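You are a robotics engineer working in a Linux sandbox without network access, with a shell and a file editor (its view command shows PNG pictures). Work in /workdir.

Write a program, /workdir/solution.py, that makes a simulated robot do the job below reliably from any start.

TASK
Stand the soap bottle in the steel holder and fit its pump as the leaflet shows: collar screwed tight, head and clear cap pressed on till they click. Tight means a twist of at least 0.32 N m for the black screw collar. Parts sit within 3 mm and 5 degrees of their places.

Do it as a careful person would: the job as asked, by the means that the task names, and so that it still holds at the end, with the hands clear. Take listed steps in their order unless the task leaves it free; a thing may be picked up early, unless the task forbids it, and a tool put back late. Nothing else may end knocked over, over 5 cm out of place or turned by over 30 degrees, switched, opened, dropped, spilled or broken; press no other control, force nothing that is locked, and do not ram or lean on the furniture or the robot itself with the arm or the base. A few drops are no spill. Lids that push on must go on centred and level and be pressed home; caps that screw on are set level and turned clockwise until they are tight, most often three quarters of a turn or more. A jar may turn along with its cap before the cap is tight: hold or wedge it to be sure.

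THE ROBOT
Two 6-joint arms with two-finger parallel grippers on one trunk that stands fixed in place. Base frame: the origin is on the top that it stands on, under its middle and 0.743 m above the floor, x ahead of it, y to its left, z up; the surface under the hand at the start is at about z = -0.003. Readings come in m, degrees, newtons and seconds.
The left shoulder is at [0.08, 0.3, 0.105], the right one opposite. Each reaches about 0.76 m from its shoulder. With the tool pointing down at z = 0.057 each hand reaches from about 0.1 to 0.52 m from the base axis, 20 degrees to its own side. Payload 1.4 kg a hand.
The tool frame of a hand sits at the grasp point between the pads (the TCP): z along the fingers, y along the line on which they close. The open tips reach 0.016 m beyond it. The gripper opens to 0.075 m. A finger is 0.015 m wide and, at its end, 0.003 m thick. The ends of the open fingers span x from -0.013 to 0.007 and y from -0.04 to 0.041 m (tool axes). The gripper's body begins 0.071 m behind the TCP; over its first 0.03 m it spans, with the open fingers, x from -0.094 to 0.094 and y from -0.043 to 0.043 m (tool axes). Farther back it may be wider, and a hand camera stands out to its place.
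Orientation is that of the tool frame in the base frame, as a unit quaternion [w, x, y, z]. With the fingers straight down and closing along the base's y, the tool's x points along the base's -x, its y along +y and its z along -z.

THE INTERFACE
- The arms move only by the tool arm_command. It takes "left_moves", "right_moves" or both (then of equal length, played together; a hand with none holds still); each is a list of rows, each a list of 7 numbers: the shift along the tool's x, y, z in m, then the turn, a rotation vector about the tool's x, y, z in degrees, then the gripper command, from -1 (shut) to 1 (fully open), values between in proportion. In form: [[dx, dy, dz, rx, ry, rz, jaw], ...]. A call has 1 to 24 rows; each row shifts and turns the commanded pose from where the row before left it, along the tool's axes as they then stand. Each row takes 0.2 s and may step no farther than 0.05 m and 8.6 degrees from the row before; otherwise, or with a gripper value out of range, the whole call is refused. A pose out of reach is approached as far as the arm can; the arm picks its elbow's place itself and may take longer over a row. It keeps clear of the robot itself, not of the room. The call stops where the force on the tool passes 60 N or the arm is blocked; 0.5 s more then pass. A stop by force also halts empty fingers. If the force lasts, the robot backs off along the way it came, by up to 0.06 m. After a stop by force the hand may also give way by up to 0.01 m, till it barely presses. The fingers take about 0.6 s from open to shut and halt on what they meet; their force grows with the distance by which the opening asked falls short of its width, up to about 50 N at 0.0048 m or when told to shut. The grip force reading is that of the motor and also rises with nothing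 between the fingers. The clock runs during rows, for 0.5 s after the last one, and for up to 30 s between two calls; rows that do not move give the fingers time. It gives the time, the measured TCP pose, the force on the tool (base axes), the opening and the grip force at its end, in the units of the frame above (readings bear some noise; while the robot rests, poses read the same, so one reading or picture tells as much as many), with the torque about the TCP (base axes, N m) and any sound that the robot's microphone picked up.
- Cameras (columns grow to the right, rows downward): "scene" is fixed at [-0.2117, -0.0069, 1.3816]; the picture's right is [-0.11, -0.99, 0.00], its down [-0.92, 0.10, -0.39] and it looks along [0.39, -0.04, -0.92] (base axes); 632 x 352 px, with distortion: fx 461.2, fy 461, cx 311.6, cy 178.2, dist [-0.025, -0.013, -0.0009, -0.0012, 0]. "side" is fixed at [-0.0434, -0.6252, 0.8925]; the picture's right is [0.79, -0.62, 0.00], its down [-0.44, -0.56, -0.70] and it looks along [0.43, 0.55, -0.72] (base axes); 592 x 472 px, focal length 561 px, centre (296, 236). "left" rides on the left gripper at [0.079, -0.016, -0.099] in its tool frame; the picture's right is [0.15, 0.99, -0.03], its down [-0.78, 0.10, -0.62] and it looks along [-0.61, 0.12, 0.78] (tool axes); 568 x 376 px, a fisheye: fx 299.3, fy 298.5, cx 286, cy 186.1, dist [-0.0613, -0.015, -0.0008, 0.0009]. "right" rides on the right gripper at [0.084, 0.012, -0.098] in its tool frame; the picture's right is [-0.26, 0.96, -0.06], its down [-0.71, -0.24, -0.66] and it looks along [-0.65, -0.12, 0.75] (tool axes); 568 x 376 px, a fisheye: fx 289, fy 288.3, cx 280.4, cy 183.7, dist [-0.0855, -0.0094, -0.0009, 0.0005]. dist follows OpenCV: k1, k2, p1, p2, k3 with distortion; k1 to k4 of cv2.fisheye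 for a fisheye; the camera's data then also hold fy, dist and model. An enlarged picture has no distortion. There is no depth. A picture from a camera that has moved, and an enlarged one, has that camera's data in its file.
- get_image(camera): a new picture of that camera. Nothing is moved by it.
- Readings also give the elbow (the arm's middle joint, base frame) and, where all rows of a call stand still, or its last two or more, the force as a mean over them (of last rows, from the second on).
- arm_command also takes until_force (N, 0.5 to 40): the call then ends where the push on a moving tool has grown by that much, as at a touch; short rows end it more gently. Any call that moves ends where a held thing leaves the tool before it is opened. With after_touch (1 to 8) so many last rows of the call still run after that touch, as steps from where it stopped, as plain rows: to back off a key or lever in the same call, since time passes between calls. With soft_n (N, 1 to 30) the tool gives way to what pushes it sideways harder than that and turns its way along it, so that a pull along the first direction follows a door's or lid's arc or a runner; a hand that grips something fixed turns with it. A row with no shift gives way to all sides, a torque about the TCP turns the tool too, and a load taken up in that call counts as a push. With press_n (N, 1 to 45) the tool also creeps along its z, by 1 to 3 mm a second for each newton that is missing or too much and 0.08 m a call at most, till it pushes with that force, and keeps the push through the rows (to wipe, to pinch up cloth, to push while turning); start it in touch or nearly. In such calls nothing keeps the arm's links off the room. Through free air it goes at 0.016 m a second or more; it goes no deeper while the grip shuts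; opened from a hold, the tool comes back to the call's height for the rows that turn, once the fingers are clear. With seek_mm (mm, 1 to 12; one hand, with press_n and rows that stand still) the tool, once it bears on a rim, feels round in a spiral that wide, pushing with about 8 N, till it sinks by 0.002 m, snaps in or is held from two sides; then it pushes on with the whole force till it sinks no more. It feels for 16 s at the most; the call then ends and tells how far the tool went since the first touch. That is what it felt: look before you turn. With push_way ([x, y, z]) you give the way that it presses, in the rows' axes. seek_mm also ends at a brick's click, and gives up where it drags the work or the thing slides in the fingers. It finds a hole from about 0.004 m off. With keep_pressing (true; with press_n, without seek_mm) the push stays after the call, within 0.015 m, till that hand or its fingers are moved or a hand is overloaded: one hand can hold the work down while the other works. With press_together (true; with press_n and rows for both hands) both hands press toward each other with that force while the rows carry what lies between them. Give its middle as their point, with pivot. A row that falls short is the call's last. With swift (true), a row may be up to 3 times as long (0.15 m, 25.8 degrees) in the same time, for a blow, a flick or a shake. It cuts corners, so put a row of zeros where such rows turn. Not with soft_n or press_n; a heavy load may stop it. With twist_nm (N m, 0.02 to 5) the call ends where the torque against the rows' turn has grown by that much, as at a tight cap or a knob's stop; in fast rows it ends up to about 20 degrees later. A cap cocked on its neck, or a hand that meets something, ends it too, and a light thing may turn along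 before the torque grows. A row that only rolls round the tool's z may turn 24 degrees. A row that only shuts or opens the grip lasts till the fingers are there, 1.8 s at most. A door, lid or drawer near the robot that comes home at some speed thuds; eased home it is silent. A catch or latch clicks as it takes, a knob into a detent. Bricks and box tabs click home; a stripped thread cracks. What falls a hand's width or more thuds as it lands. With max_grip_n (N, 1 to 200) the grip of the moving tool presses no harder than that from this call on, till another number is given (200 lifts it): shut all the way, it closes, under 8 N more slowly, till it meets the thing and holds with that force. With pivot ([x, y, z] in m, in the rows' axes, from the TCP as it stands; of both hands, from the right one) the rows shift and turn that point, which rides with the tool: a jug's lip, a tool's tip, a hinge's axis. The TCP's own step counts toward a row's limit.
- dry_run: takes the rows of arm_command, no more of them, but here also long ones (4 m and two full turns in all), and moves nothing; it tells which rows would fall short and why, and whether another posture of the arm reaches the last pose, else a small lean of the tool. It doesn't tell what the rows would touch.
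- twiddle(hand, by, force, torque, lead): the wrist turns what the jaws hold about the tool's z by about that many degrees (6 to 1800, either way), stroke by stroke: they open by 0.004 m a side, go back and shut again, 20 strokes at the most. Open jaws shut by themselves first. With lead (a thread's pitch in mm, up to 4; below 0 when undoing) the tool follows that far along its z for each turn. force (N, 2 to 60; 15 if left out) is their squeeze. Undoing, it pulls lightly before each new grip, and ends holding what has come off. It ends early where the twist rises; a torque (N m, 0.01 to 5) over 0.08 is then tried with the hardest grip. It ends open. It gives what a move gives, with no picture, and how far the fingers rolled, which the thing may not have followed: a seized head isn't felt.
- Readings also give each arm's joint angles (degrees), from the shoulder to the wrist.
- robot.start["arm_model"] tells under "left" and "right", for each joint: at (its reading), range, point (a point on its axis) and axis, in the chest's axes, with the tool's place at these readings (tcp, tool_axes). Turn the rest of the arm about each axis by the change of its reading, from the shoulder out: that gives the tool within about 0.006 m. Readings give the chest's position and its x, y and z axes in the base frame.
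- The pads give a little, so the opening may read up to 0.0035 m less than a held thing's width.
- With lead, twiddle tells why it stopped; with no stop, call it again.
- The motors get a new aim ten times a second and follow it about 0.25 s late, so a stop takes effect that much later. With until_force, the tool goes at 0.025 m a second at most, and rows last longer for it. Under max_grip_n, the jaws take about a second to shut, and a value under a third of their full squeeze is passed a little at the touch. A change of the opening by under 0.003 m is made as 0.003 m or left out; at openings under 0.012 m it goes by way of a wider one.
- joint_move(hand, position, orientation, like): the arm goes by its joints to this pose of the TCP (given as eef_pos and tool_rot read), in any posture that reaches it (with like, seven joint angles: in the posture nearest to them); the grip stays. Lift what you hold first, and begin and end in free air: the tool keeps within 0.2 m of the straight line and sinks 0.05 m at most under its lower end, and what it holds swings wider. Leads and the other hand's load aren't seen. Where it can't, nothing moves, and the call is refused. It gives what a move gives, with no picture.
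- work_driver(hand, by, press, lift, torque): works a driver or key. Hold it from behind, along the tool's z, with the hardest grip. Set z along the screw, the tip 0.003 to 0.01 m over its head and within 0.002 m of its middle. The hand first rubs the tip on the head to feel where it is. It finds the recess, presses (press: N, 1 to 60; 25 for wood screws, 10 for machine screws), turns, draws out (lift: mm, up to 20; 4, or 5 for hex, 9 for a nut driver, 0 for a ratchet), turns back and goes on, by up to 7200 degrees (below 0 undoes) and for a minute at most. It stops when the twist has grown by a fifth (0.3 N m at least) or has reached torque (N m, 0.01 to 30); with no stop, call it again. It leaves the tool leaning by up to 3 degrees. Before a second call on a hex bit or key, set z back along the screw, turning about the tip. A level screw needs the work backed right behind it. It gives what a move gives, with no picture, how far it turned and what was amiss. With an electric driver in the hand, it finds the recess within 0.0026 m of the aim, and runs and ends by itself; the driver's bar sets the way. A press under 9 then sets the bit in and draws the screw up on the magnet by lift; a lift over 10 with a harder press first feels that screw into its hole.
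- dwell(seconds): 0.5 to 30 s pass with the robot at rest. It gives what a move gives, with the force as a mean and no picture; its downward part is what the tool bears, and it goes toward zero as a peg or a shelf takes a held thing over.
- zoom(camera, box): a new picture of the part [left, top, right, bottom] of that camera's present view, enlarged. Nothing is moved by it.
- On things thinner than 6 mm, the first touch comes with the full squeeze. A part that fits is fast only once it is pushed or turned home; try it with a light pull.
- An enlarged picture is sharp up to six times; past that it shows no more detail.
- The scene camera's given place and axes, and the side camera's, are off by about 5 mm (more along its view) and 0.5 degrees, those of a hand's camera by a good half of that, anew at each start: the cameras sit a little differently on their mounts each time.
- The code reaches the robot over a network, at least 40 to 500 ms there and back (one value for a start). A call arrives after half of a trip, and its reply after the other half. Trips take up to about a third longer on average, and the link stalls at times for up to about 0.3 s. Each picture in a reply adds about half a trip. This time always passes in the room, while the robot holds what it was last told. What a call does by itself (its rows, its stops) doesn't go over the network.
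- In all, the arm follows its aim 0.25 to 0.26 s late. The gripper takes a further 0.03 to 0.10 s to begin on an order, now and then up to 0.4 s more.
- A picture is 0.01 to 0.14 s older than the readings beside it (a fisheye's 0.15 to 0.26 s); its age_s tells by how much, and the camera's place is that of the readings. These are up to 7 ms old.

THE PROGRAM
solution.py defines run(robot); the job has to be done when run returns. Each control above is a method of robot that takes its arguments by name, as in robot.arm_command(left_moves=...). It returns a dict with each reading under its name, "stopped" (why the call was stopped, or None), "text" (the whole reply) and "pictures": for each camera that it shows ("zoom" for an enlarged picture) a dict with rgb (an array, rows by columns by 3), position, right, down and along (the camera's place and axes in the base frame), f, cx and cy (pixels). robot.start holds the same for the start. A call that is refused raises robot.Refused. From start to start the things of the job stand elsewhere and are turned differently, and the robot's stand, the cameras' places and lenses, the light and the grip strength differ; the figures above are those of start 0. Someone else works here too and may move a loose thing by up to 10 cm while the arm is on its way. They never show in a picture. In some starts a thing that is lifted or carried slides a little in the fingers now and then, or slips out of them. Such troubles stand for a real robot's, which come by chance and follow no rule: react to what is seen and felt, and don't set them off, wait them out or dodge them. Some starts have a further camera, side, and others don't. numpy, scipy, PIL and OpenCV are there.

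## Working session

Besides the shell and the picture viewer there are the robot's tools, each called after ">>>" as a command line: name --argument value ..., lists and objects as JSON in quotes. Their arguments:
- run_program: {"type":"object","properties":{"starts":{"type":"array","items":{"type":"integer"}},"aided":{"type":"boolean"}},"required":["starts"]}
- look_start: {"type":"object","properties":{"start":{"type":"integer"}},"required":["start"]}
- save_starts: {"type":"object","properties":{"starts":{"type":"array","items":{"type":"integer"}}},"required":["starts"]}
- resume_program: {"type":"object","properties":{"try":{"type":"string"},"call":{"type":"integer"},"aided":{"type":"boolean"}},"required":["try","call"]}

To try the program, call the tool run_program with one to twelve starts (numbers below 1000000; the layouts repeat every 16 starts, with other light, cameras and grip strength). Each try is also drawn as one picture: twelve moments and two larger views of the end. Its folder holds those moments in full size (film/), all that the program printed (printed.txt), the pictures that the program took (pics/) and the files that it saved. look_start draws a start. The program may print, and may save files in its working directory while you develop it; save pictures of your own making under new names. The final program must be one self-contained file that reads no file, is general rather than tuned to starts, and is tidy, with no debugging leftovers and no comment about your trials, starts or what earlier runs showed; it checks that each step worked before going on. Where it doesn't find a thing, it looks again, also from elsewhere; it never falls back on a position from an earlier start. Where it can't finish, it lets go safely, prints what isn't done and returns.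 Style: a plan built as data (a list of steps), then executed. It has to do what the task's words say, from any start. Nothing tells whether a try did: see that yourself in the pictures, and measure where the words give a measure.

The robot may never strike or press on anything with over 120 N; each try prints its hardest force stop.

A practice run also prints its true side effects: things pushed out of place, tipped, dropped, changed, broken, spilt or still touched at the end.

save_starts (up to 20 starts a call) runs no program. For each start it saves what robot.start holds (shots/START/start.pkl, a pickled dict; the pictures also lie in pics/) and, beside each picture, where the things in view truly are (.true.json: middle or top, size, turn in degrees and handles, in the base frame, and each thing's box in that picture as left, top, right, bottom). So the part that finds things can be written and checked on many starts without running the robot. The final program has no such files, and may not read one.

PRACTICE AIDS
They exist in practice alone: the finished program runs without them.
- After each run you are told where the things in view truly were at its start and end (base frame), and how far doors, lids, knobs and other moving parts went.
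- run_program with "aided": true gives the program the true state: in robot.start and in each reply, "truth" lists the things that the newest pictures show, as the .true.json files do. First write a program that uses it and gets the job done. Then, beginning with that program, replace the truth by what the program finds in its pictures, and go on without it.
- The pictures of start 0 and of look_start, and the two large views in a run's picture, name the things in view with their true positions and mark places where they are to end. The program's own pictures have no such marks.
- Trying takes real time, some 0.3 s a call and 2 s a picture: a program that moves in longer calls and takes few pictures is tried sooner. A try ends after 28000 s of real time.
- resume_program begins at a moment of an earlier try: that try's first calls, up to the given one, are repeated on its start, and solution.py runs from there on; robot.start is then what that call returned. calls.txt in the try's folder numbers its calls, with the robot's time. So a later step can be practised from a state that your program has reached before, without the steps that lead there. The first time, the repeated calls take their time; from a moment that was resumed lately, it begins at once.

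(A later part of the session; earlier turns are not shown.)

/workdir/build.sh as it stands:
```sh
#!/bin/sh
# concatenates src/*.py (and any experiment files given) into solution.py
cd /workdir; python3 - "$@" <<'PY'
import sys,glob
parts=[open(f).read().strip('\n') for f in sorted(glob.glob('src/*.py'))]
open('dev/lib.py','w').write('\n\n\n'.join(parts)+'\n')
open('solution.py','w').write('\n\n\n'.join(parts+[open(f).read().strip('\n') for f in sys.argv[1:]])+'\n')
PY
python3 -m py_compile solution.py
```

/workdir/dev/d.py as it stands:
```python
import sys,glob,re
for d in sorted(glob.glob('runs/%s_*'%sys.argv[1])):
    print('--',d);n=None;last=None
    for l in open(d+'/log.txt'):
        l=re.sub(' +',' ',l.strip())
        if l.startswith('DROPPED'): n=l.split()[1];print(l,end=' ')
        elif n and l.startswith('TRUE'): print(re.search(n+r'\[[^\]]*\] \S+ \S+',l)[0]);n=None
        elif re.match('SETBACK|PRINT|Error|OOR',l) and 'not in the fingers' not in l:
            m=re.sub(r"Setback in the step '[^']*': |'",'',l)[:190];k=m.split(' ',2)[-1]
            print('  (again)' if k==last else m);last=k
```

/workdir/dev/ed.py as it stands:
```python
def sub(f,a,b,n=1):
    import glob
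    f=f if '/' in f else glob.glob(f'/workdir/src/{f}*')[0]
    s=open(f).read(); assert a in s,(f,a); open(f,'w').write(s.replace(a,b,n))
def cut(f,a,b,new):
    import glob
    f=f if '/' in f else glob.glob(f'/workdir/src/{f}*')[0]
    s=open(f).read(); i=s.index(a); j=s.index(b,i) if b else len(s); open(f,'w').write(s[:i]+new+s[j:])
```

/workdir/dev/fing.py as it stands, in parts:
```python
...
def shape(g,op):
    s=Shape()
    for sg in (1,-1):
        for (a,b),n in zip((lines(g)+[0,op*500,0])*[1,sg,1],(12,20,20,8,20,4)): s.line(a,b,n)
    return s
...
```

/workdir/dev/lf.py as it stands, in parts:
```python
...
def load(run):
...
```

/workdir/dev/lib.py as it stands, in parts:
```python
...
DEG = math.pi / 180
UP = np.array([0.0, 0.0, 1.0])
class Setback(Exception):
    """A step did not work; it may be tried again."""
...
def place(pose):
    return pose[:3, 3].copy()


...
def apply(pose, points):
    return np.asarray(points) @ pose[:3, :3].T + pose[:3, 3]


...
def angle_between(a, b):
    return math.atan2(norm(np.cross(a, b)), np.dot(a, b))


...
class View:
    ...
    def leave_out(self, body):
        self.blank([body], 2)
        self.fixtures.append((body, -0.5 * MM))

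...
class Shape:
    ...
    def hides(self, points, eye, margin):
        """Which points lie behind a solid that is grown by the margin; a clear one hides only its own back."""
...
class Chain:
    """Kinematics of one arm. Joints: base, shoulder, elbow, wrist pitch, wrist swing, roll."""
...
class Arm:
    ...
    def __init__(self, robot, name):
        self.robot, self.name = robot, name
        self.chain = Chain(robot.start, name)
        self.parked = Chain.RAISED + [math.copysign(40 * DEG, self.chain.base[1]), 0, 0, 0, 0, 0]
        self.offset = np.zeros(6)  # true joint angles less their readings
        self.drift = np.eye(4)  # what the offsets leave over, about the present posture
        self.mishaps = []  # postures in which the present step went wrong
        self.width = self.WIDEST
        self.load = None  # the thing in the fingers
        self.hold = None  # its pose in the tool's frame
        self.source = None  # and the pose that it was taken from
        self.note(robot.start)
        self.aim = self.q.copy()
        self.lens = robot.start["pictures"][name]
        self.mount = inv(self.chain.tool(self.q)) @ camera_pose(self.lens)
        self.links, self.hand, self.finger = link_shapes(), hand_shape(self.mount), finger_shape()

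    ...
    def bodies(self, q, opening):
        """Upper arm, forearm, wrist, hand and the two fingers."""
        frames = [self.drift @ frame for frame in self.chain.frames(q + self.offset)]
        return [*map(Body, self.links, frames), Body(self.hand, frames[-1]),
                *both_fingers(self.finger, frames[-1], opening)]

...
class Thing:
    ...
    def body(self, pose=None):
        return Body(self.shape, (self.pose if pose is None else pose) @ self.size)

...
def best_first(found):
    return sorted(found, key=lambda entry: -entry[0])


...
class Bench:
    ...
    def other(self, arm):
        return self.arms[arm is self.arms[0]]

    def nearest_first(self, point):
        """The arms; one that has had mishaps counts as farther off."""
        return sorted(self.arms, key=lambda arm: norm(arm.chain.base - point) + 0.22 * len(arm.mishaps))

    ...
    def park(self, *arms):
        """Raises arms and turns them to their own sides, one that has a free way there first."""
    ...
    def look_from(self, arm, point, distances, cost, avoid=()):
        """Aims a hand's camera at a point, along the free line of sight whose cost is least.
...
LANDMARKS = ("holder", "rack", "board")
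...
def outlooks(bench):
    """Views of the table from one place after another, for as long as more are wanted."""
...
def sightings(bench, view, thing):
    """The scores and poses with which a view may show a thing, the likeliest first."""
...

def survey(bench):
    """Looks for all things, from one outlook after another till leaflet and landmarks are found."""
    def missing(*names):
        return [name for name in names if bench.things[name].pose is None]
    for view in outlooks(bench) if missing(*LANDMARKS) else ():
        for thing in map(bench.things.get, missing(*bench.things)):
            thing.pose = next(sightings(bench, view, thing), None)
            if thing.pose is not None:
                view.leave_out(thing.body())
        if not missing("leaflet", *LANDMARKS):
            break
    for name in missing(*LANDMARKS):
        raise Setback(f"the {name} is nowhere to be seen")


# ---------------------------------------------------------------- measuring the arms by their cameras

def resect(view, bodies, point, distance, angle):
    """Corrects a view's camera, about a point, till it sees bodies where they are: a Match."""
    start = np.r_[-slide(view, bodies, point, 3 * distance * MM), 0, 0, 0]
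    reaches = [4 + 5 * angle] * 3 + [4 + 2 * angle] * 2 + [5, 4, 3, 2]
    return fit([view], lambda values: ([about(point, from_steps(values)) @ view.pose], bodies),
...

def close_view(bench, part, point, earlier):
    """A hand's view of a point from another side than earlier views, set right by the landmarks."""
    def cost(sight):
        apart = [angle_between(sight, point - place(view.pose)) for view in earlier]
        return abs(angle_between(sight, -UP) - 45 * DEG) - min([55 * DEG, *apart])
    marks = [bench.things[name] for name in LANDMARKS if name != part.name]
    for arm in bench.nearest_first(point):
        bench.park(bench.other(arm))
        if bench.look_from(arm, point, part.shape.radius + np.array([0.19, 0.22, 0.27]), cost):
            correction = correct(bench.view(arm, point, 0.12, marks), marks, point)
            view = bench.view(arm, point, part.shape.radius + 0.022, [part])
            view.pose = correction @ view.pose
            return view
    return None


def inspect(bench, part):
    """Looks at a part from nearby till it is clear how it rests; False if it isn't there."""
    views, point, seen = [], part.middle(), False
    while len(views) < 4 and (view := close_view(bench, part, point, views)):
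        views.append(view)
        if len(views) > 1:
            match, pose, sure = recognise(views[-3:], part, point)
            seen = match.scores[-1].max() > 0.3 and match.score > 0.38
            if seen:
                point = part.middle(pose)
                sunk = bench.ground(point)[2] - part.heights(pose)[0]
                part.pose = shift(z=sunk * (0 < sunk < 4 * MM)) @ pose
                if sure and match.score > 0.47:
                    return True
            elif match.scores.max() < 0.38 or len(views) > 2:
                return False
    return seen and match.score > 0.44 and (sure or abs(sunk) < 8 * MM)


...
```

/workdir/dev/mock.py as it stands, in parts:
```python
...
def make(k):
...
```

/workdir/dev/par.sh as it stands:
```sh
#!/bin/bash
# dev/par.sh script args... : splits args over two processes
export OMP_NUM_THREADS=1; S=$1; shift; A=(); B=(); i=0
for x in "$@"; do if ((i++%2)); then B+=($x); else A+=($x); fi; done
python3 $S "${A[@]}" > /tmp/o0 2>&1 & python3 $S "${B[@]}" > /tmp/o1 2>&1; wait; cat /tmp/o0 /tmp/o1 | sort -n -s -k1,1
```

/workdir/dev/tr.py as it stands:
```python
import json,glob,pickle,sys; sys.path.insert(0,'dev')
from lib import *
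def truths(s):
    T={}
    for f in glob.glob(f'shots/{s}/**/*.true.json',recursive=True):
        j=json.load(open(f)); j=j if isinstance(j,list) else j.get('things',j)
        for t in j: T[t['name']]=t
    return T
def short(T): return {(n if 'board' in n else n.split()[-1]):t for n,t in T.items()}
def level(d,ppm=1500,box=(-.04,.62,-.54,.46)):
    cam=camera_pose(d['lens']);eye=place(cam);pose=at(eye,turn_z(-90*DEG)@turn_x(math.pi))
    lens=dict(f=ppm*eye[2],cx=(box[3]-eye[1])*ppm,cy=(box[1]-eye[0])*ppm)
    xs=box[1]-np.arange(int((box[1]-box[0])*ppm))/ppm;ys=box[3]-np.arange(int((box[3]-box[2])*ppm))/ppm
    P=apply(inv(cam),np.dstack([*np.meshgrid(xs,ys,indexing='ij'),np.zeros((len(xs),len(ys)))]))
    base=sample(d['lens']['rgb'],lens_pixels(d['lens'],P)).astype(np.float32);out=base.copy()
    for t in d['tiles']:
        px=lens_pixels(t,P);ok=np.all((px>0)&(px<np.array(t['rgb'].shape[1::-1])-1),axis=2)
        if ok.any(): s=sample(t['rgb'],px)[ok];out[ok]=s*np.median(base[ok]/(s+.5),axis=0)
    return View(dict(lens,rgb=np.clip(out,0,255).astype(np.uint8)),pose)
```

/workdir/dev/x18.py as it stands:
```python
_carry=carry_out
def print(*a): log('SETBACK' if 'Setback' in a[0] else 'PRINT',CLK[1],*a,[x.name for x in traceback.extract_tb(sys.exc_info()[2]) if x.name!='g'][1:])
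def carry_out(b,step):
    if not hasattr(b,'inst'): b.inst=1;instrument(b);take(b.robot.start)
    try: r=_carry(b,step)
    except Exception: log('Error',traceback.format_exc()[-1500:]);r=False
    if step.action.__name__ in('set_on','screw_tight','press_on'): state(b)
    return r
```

```bash
cd /workdir && cat > dev/oc.py <<'E'
import sys; sys.path.insert(0,'dev')
from mock import *
C=pickle.load(open('data/scenecams.pkl','rb'));Bs=[make(k) for k in range(16)];a=Bs[0].arms[1];a.offset*=0
P=[apply(t.body().frame,t.shape.points) for b in Bs for t in (b.things['board'],b.things['holder'])]
for k,(c,_) in sorted(C.items(),key=lambda x:x[1][0][1])[:8]+[(0,(np.array([.3,-.6,1.1]),0)),(0,(np.array([-.1,-.6,1.05]),0))]:
    o=[]
    for sw in (40,55,70,85,100):
        Bd=a.bodies(Chain.RAISED-[sw*DEG,0,0,0,0,0],.075)
        h=np.array([np.any([s.hides(apply(inv(f),p),apply(inv(f),c),.004) for s,f in Bd],0).mean() for p in P]).reshape(-1,2);o.append('%2d/%2d'%tuple(100*h.max(0)))
    print(k,c*100,*o)
E
python3 dev/oc.py
```

```text
95 [ -6. -58. 140.] 86/35 74/17 72/ 7 53/ 0 38/ 1
63 [ 27. -40. 148.] 35/ 0 29/ 0 10/ 0  0/ 0  0/ 0
15 [ 23. -35. 149.] 45/ 0 26/ 0  7/ 0  0/ 0  0/ 0
45 [  6. -34. 104.] 77/ 0 61/ 0 46/ 0 36/ 0 25/ 0
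61 [-19. -29. 137.] 78/ 0 74/ 0 73/ 0 75/12 70/33
93 [  5. -29. 106.] 65/ 0 47/ 0 36/ 0 32/ 0 28/ 0
11 [ 25. -24. 148.] 31/ 0 17/ 0  0/ 0  0/ 0  0/ 0
81 [ -3. -17. 113.] 53/ 0 41/ 0 44/ 0 46/ 0 48/ 0
0 [ 30. -60. 110.] 43/ 0 20/ 0  8/ 0  0/ 0  0/ 0
0 [-10. -60. 105.] 100/100 100/100 100/100 99/100 58/89
```

```bash
cd /workdir && python3 - <<'E'
import sys; sys.path.insert(0,'dev')
from ed import *
cut('75','def survey(bench):',None,'''def survey(bench):
    """Looks for all things, from one outlook after another till leaflet and landmarks show clearly."""
    def missing(*names):
        return [thing for thing in map(bench.things.get, names) if thing.pose is None]
    faint = []
    for view in outlooks(bench) if missing(*LANDMARKS) else ():
        for thing in missing(*bench.things):
            for score, pose in itertools.islice(sightings(bench, view, thing), 1):
                view.leave_out(thing.body(pose))
                if score < 0.47 and thing.name in LANDMARKS:
                    faint.append((score, thing, pose))
                else:
                    thing.pose = pose
        if not missing("leaflet", *LANDMARKS):
            break
    for _, thing, pose in best_first(faint):
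        if thing.pose is None:
            thing.pose = pose
    for thing in missing(*LANDMARKS):
        raise Setback(f"the {thing.name} is nowhere to be seen")
''')
sub('55','''        self.parked = Chain.RAISED + [math.copysign(40 * DEG, self.chain.base[1]), 0, 0, 0, 0, 0]
''','''        eye = robot.start["pictures"]["scene"]["position"]
        swing = 40 if name == "left" else np.interp(eye[1], (-0.35, -0.15), (-90, -40))
        self.parked = Chain.RAISED + [swing * DEG, 0, 0, 0, 0, 0]  # out of the scene camera's way
''')
cut('82','def close_view','def inspect','''def close_view(bench, part, point, earlier):
    """A hand's view of a part near a point, from another side than earlier views."""
    def cost(sight):
        apart = [angle_between(sight, point - place(view.pose)) for view in earlier]
        return abs(angle_between(sight, -UP) - 45 * DEG) - min([55 * DEG, *apart])
    for arm in bench.nearest_first(point):
        bench.park(bench.other(arm))
        if bench.look_from(arm, point, part.shape.radius + np.array([0.19, 0.22, 0.27]), cost):
            return bench.view(arm, point, part.shape.radius + 0.024, [part])
    return None


''')
E
./build.sh; grep -n "planview\|^calib" runs/058_start95/log.txt | cut -c1-40 | tr '\n' ';'; timeout 400 dev/par.sh dev/mock.py 11 15 111 127 | cut -c1-220; ./build.sh dev/dbg.py dev/x18.py
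```

```text
1: planview scene 25;4: planview scene 78;5:calib 12 [0.75 0.72 0.  ] [0.59 0.81 0;8: planview scene 101;10: planview scene 161;11:calib 13 [0.8  0.71 0.36] [0.59 0.8  ;14: planview scene 184;16: planview scene 244;17:calib 14 [0.76 0.7  0.24] [0.6  0.79 ;20: planview scene 267;22: planview scene 332;23:calib 13 [0.79 0.7  0.34] [0.58 0.78 ;26: planview scene 355;28: planview scene 415;29:calib 14 [0.79 0.7  0.37] [0.58 0.8  ;32: planview scene 438;34: planview scene 498;35:calib 15 [0.79 0.72 0.72] [0.56 0.79 ;38: planview scene 529;41: planview side 562;55: planview scene 647;56: planview side 660;11 |bot L18 |pum L36 |col R18 |sc R66 T0.69 straight g0.9 l66 F22 |hea R18 F57 |pr F58 |cap R~90:8 (0) R29 |pr F58 31s
15 |bot L11 |pum L36 |col R11 |sc R96 T0.64 back g-1.6 l66 F20 |hea R11 F85 |pr F88 |cap R29 |pr F88 45s
111 |bot L11 |pum L36 |col (narrow) R17 |sc R66 T0.76 straight g0.9 l66 F24 |hea R11 F82 |pr F73 |cap R29 |pr F79 30s
127 |bot L18 |pum L36 |col R~90:24 (18) R~0:29 (11) R11 |sc R102 T0.71 back g0.4 l66 F24 |hea R~90:11 (0) R~0:29 (12) R11 F84 |pr F81 |cap R20 |pr F81 54s
```

```bash
cd /workdir && ./build.sh dev/dbg.py dev/x18.py && wc -l solution.py && ls
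```

```text
2399 solution.py
__pycache__
build.sh
data
dev
pics
runs
shots
solution.py
src
start0
v
```

>>> run_program --starts '[104,105,106,107,108,109,110,111,112,113]'

```text
start 104: the program ran to its end; ended at 1327 s after 819 calls; force stops 0; side effects: none; picture: runs/059_start104/film.png
truly, at the start (base frame, m): steel holder middle [0.264, -0.043, 0.007], turned 123.0 degrees; hand soap bottle middle [0.246, 0.171, 0.05], turned -15.0 degrees; foaming pump middle [0.301, 0.216, 0.07], turned 29.0 degrees; black screw collar middle [0.311, -0.26, 0.011], turned 169.0 degrees; white pump head middle [0.153, -0.248, 0.002], turned -85.0 degrees; clear cap middle [0.259, -0.226, 0.017], turned 63.0 degrees; pump leaflet middle [0.501, -0.293, 0.116], turned -87.0 degrees; bottle board middle [0.281, 0.166, 0.044], turned -60.0 degrees; cap board middle [0.261, -0.212, -0.005], turned -86.0 degrees
truly, at the end (base frame, m): steel holder middle [0.265, -0.043, 0.007], turned 123.0 degrees; hand soap bottle middle [0.266, -0.043, 0.053], turned 33.0 degrees; foaming pump middle [0.265, -0.043, 0.077], turned -25.0 degrees; black screw collar middle [0.266, -0.043, 0.106], turned 169.0 degrees; white pump head middle [0.267, -0.042, 0.144], turned 122.0 degrees; clear cap middle [0.266, -0.043, 0.136], turned -110.0 degrees; cap board middle [0.261, -0.212, -0.005], turned -86.0 degrees; bottle board middle [0.281, 0.166, 0.044], turned -60.0 degrees; pump leaflet middle [0.501, -0.293, 0.116], turned -87.0 degrees

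start 105: the program ran to its end; ended at 1149 s after 773 calls; force stops 0; side effects: none; picture: runs/059_start105/film.png
truly, at the start (base frame, m): steel holder middle [0.286, -0.126, 0.012], turned 142.0 degrees; hand soap bottle middle [0.22, 0.036, 0.057], turned -141.0 degrees; foaming pump middle [0.326, 0.066, 0.077], turned 89.0 degrees; black screw collar middle [0.175, -0.284, 0.017], turned -109.0 degrees; white pump head middle [0.239, -0.34, 0.015], turned -2.0 degrees; clear cap middle [0.312, -0.385, 0.015], turned 96.0 degrees; pump leaflet middle [0.481, -0.461, 0.134], turned -96.0 degrees; cap board middle [0.209, -0.351, 0.0], turned -90.0 degrees; bottle board middle [0.278, 0.04, 0.051], turned -100.0 degrees
truly, at the end (base frame, m): steel holder middle [0.285, -0.126, 0.012], turned 141.0 degrees; hand soap bottle middle [0.285, -0.126, 0.06], turned -40.0 degrees; foaming pump middle [0.285, -0.126, 0.084], turned 66.0 degrees; black screw collar middle [0.285, -0.126, 0.113], turned 153.0 degrees; white pump head middle [0.284, -0.128, 0.152], turned -40.0 degrees; clear cap middle [0.285, -0.126, 0.144], turned -143.0 degrees; cap board middle [0.209, -0.351, 0.0], turned -90.0 degrees; pump leaflet middle [0.481, -0.461, 0.134], turned -96.0 degrees

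start 106: the program ran to its end; ended at 955 s after 709 calls; force stops 0; side effects: none; picture: runs/059_start106/film.png
truly, at the start (base frame, m): steel holder middle [0.256, -0.018, 0.006], turned 171.0 degrees; hand soap bottle middle [0.358, 0.14, 0.05], turned -110.0 degrees; foaming pump middle [0.348, 0.202, 0.07], turned -2.0 degrees; black screw collar middle [0.325, -0.275, 0.011], turned 64.0 degrees; white pump head middle [0.266, -0.172, 0.008], turned -69.0 degrees; clear cap middle [0.223, -0.261, 0.016], turned 108.0 degrees; pump leaflet middle [0.517, -0.305, 0.121], turned -88.0 degrees; bottle board middle [0.306, 0.167, 0.044], turned -88.0 degrees; cap board middle [0.264, -0.235, -0.006], turned -71.0 degrees
truly, at the end (base frame, m): steel holder middle [0.256, -0.018, 0.006], turned 171.0 degrees; hand soap bottle middle [0.256, -0.018, 0.053], turned -99.0 degrees; foaming pump middle [0.257, -0.018, 0.078], turned -36.0 degrees; black screw collar middle [0.256, -0.018, 0.106], turned -118.0 degrees; white pump head middle [0.256, -0.021, 0.145], turned -9.0 degrees; clear cap middle [0.256, -0.018, 0.137], turned 139.0 degrees; cap board middle [0.264, -0.235, -0.006], turned -71.0 degrees; bottle board middle [0.306, 0.167, 0.044], turned -88.0 degrees; pump leaflet middle [0.517, -0.305, 0.121], turned -88.0 degrees

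start 107: the program ran to its end; ended at 1282 s after 751 calls; force stops 0; side effects: none; picture: runs/059_start107/film.png
truly, at the start (base frame, m): steel holder middle [0.337, -0.092, 0.006], turned 167.0 degrees; hand soap bottle middle [0.338, 0.067, 0.053], turned -57.0 degrees; foaming pump middle [0.428, 0.145, 0.073], turned 174.0 degrees; black screw collar middle [0.245, -0.379, 0.004], turned -121.0 degrees; white pump head middle [0.414, -0.267, 0.009], turned -167.0 degrees; clear cap middle [0.366, -0.348, 0.017], turned 16.0 degrees; cap board middle [0.358, -0.354, -0.006], turned -77.0 degrees; bottle board middle [0.381, 0.113, 0.046], turned -94.0 degrees; pump leaflet middle [0.584, -0.407, 0.133], turned -87.0 degrees
truly, at the end (base frame, m): steel holder middle [0.337, -0.091, 0.006], turned 167.0 degrees; hand soap bottle middle [0.337, -0.092, 0.056], turned -13.0 degrees; foaming pump middle [0.337, -0.091, 0.081], turned 147.0 degrees; black screw collar middle [0.337, -0.092, 0.11], turned -81.0 degrees; white pump head middle [0.337, -0.089, 0.151], turned 167.0 degrees; clear cap middle [0.337, -0.092, 0.142], turned -93.0 degrees; cap board middle [0.359, -0.355, -0.006], turned -77.0 degrees; pump leaflet middle [0.584, -0.407, 0.133], turned -87.0 degrees

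start 108: the program ran to its end; ended at 1032 s after 674 calls; force stops 0; side effects: none; picture: runs/059_start108/film.png
truly, at the start (base frame, m): steel holder middle [0.32, 0.05, 0.008], turned -9.0 degrees; hand soap bottle middle [0.285, 0.15, 0.054], turned 38.0 degrees; foaming pump middle [0.335, 0.276, 0.074], turned 55.0 degrees; black screw collar middle [0.339, -0.227, 0.013], turned -164.0 degrees; white pump head middle [0.292, -0.081, 0.003], turned -144.0 degrees; clear cap middle [0.393, -0.159, 0.011], turned -16.0 degrees; pump leaflet middle [0.512, -0.33, 0.135], turned -93.0 degrees; bottle board middle [0.305, 0.229, 0.047], turned -70.0 degrees; cap board middle [0.272, -0.218, -0.004], turned -130.0 degrees
truly, at the end (base frame, m): steel holder middle [0.32, 0.05, 0.008], turned -9.0 degrees; hand soap bottle middle [0.32, 0.05, 0.057], turned 80.0 degrees; foaming pump middle [0.32, 0.051, 0.082], turned 14.0 degrees; black screw collar middle [0.32, 0.05, 0.112], turned 91.0 degrees; white pump head middle [0.32, 0.048, 0.152], turned -10.0 degrees; clear cap middle [0.32, 0.05, 0.143], turned -117.0 degrees; bottle board middle [0.304, 0.229, 0.047], turned -70.0 degrees; cap board middle [0.272, -0.218, -0.004], turned -130.0 degrees; pump leaflet middle [0.516, -0.331, 0.135], turned -94.0 degrees

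start 109: the program ran to its end; ended at 1023 s after 686 calls; force stops 0; side effects: none; picture: runs/059_start109/film.png
truly, at the start (base frame, m): steel holder middle [0.266, 0.004, 0.01], turned -128.0 degrees; hand soap bottle middle [0.265, 0.292, 0.056], turned 135.0 degrees; foaming pump middle [0.323, 0.283, 0.076], turned 116.0 degrees; black screw collar middle [0.268, -0.084, 0.007], turned 178.0 degrees; white pump head middle [0.194, -0.214, 0.012], turned 90.0 degrees; clear cap middle [0.389, -0.206, 0.012], turned -4.0 degrees; bottle board middle [0.28, 0.246, 0.049], turned -88.0 degrees; pump leaflet middle [0.562, -0.222, 0.12], turned -84.0 degrees; cap board middle [0.28, -0.191, -0.002], turned -96.0 degrees
truly, at the end (base frame, m): steel holder middle [0.266, 0.004, 0.01], turned -128.0 degrees; hand soap bottle middle [0.266, 0.005, 0.059], turned -38.0 degrees; foaming pump middle [0.266, 0.004, 0.084], turned 54.0 degrees; black screw collar middle [0.266, 0.005, 0.114], turned 101.0 degrees; white pump head middle [0.267, 0.006, 0.154], turned 142.0 degrees; clear cap middle [0.266, 0.005, 0.145], turned -110.0 degrees; bottle board middle [0.28, 0.246, 0.049], turned -87.0 degrees; cap board middle [0.28, -0.191, -0.002], turned -96.0 degrees

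start 110: the program ran to its end; ended at 1361 s after 747 calls; force stops 0; side effects: none; picture: runs/059_start110/film.png
truly, at the start (base frame, m): steel holder middle [0.346, -0.034, 0.015], turned 23.0 degrees; hand soap bottle middle [0.023, 0.114, 0.054], turned 11.0 degrees; foaming pump middle [0.16, 0.192, 0.077], turned -112.0 degrees; black screw collar middle [0.404, -0.162, 0.02], turned -104.0 degrees; white pump head middle [0.432, -0.218, 0.018], turned 2.0 degrees; clear cap middle [0.447, -0.132, 0.026], turned 133.0 degrees; cap board middle [0.405, -0.202, 0.003], turned -47.0 degrees; bottle board middle [0.148, 0.14, 0.052], turned -51.0 degrees; pump leaflet middle [0.687, -0.121, 0.138], turned -52.0 degrees
truly, at the end (base frame, m): steel holder middle [0.346, -0.034, 0.015], turned 24.0 degrees; hand soap bottle middle [0.346, -0.034, 0.061], turned 24.0 degrees; foaming pump middle [0.346, -0.034, 0.085], turned -143.0 degrees; black screw collar middle [0.346, -0.034, 0.113], turned -97.0 degrees; white pump head middle [0.348, -0.033, 0.15], turned 115.0 degrees; clear cap middle [0.346, -0.034, 0.142], turned 170.0 degrees; bottle board middle [0.148, 0.14, 0.052], turned -51.0 degrees; cap board middle [0.405, -0.202, 0.003], turned -47.0 degrees

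start 111: the program ran to its end; ended at 1008 s after 705 calls; force stops 0; side effects: none; picture: runs/059_start111/film.png
truly, at the start (base frame, m): steel holder middle [0.257, -0.112, 0.007], turned 40.0 degrees; hand soap bottle middle [0.349, 0.044, 0.054], turned -57.0 degrees; foaming pump middle [0.355, 0.139, 0.074], turned 85.0 degrees; black screw collar middle [0.226, -0.37, 0.012], turned -147.0 degrees; white pump head middle [0.365, -0.327, 0.01], turned -60.0 degrees; clear cap middle [0.282, -0.338, 0.018], turned 117.0 degrees; cap board middle [0.292, -0.356, -0.005], turned -121.0 degrees; bottle board middle [0.315, 0.099, 0.047], turned -83.0 degrees; pump leaflet middle [0.556, -0.461, 0.114], turned -95.0 degrees
truly, at the end (base frame, m): steel holder middle [0.257, -0.112, 0.007], turned 40.0 degrees; hand soap bottle middle [0.258, -0.112, 0.057], turned -50.0 degrees; foaming pump middle [0.258, -0.113, 0.082], turned 52.0 degrees; black screw collar middle [0.258, -0.112, 0.112], turned -141.0 degrees; white pump head middle [0.256, -0.114, 0.152], turned -51.0 degrees; clear cap middle [0.258, -0.112, 0.144], turned -150.0 degrees; cap board middle [0.292, -0.356, -0.005], turned -121.0 degrees

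start 112: the program ran to its end; ended at 1813 s after 934 calls; force stops 0; side effects: none; picture: runs/059_start112/film.png
truly, at the start (base frame, m): steel holder middle [0.275, -0.044, 0.013], turned 173.0 degrees; hand soap bottle middle [0.352, 0.167, 0.059], turned 123.0 degrees; foaming pump middle [0.367, 0.249, 0.079], turned -65.0 degrees; black screw collar middle [0.41, -0.272, 0.018], turned 59.0 degrees; white pump head middle [0.319, -0.281, 0.016], turned -8.0 degrees; clear cap middle [0.432, -0.196, 0.016], turned 20.0 degrees; bottle board middle [0.325, 0.211, 0.053], turned -85.0 degrees; cap board middle [0.349, -0.264, 0.001], turned -57.0 degrees; pump leaflet middle [0.588, -0.317, 0.132], turned -84.0 degrees
truly, at the end (base frame, m): steel holder middle [0.275, -0.043, 0.013], turned 173.0 degrees; hand soap bottle middle [0.276, -0.043, 0.062], turned 83.0 degrees; foaming pump middle [0.275, -0.044, 0.087], turned -117.0 degrees; black screw collar middle [0.276, -0.043, 0.117], turned 88.0 degrees; white pump head middle [0.275, -0.046, 0.157], turned -8.0 degrees; clear cap middle [0.276, -0.043, 0.148], turned -93.0 degrees; bottle board middle [0.325, 0.211, 0.053], turned -85.0 degrees; cap board middle [0.351, -0.264, 0.001], turned -57.0 degrees

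start 113: the program ran to its end; ended at 1009 s after 717 calls; force stops 0; side effects: none; picture: runs/059_start113/film.png
truly, at the start (base frame, m): steel holder middle [0.336, -0.064, 0.015], turned -175.0 degrees; hand soap bottle middle [0.396, 0.092, 0.06], turned -167.0 degrees; foaming pump middle [0.414, 0.184, 0.08], turned 6.0 degrees; black screw collar middle [0.387, -0.196, 0.02], turned 173.0 degrees; white pump head middle [0.217, -0.164, 0.01], turned -117.0 degrees; clear cap middle [0.258, -0.29, 0.026], turned 170.0 degrees; cap board middle [0.339, -0.243, 0.003], turned -95.0 degrees; bottle board middle [0.37, 0.152, 0.054], turned -92.0 degrees; pump leaflet middle [0.55, -0.424, 0.126], turned -87.0 degrees
truly, at the end (base frame, m): steel holder middle [0.336, -0.064, 0.015], turned -175.0 degrees; hand soap bottle middle [0.336, -0.065, 0.063], turned -176.0 degrees; foaming pump middle [0.335, -0.065, 0.087], turned -34.0 degrees; black screw collar middle [0.336, -0.065, 0.116], turned 83.0 degrees; white pump head middle [0.333, -0.065, 0.155], turned -86.0 degrees; clear cap middle [0.336, -0.065, 0.147], turned -128.0 degrees; cap board middle [0.339, -0.243, 0.003], turned -95.0 degrees; pump leaflet middle [0.55, -0.424, 0.126], turned -87.0 degrees; bottle board middle [0.37, 0.152, 0.054], turned -92.0 degrees
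```

```bash
cd /workdir && python3 dev/d.py 059; for s in 104 105 106 107 108 109 110 111 112 113; do echo "== $s"; tail -n 8 runs/059_start$s/printed.txt | cut -c1-200; done
```

```text
-- runs/059_start104
PRINT 819 The bottle stands in its holder with pump, collar, head and cap fitted. []
-- runs/059_start105
SETBACK 143 something is in the way of the left hand. [set_on, line_up, settle]
PRINT 773 The bottle stands in its holder with pump, collar, head and cap fitted. []
-- runs/059_start106
PRINT 709 The bottle stands in its holder with pump, collar, head and cap fitted. []
-- runs/059_start107
PRINT 751 The bottle stands in its holder with pump, collar, head and cap fitted. []
-- runs/059_start108
PRINT 674 The bottle stands in its holder with pump, collar, head and cap fitted. []
-- runs/059_start109
PRINT 686 The bottle stands in its holder with pump, collar, head and cap fitted. []
-- runs/059_start110
PRINT 747 The bottle stands in its holder with pump, collar, head and cap fitted. []
-- runs/059_start111
PRINT 705 The bottle stands in its holder with pump, collar, head and cap fitted. []
-- runs/059_start112
SETBACK 699 something is in the way of the right hand. [set_on, line_up, settle]
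SETBACK 796 the cap cant be lined up. [set_on, line_up]
PRINT 934 The bottle stands in its holder with pump, collar, head and cap fitted. []
-- runs/059_start113
PRINT 717 The bottle stands in its holder with pump, collar, head and cap fitted. []
== 104
== 105
== 106
== 107
== 108
== 109
== 110
== 111
== 112
== 113
```

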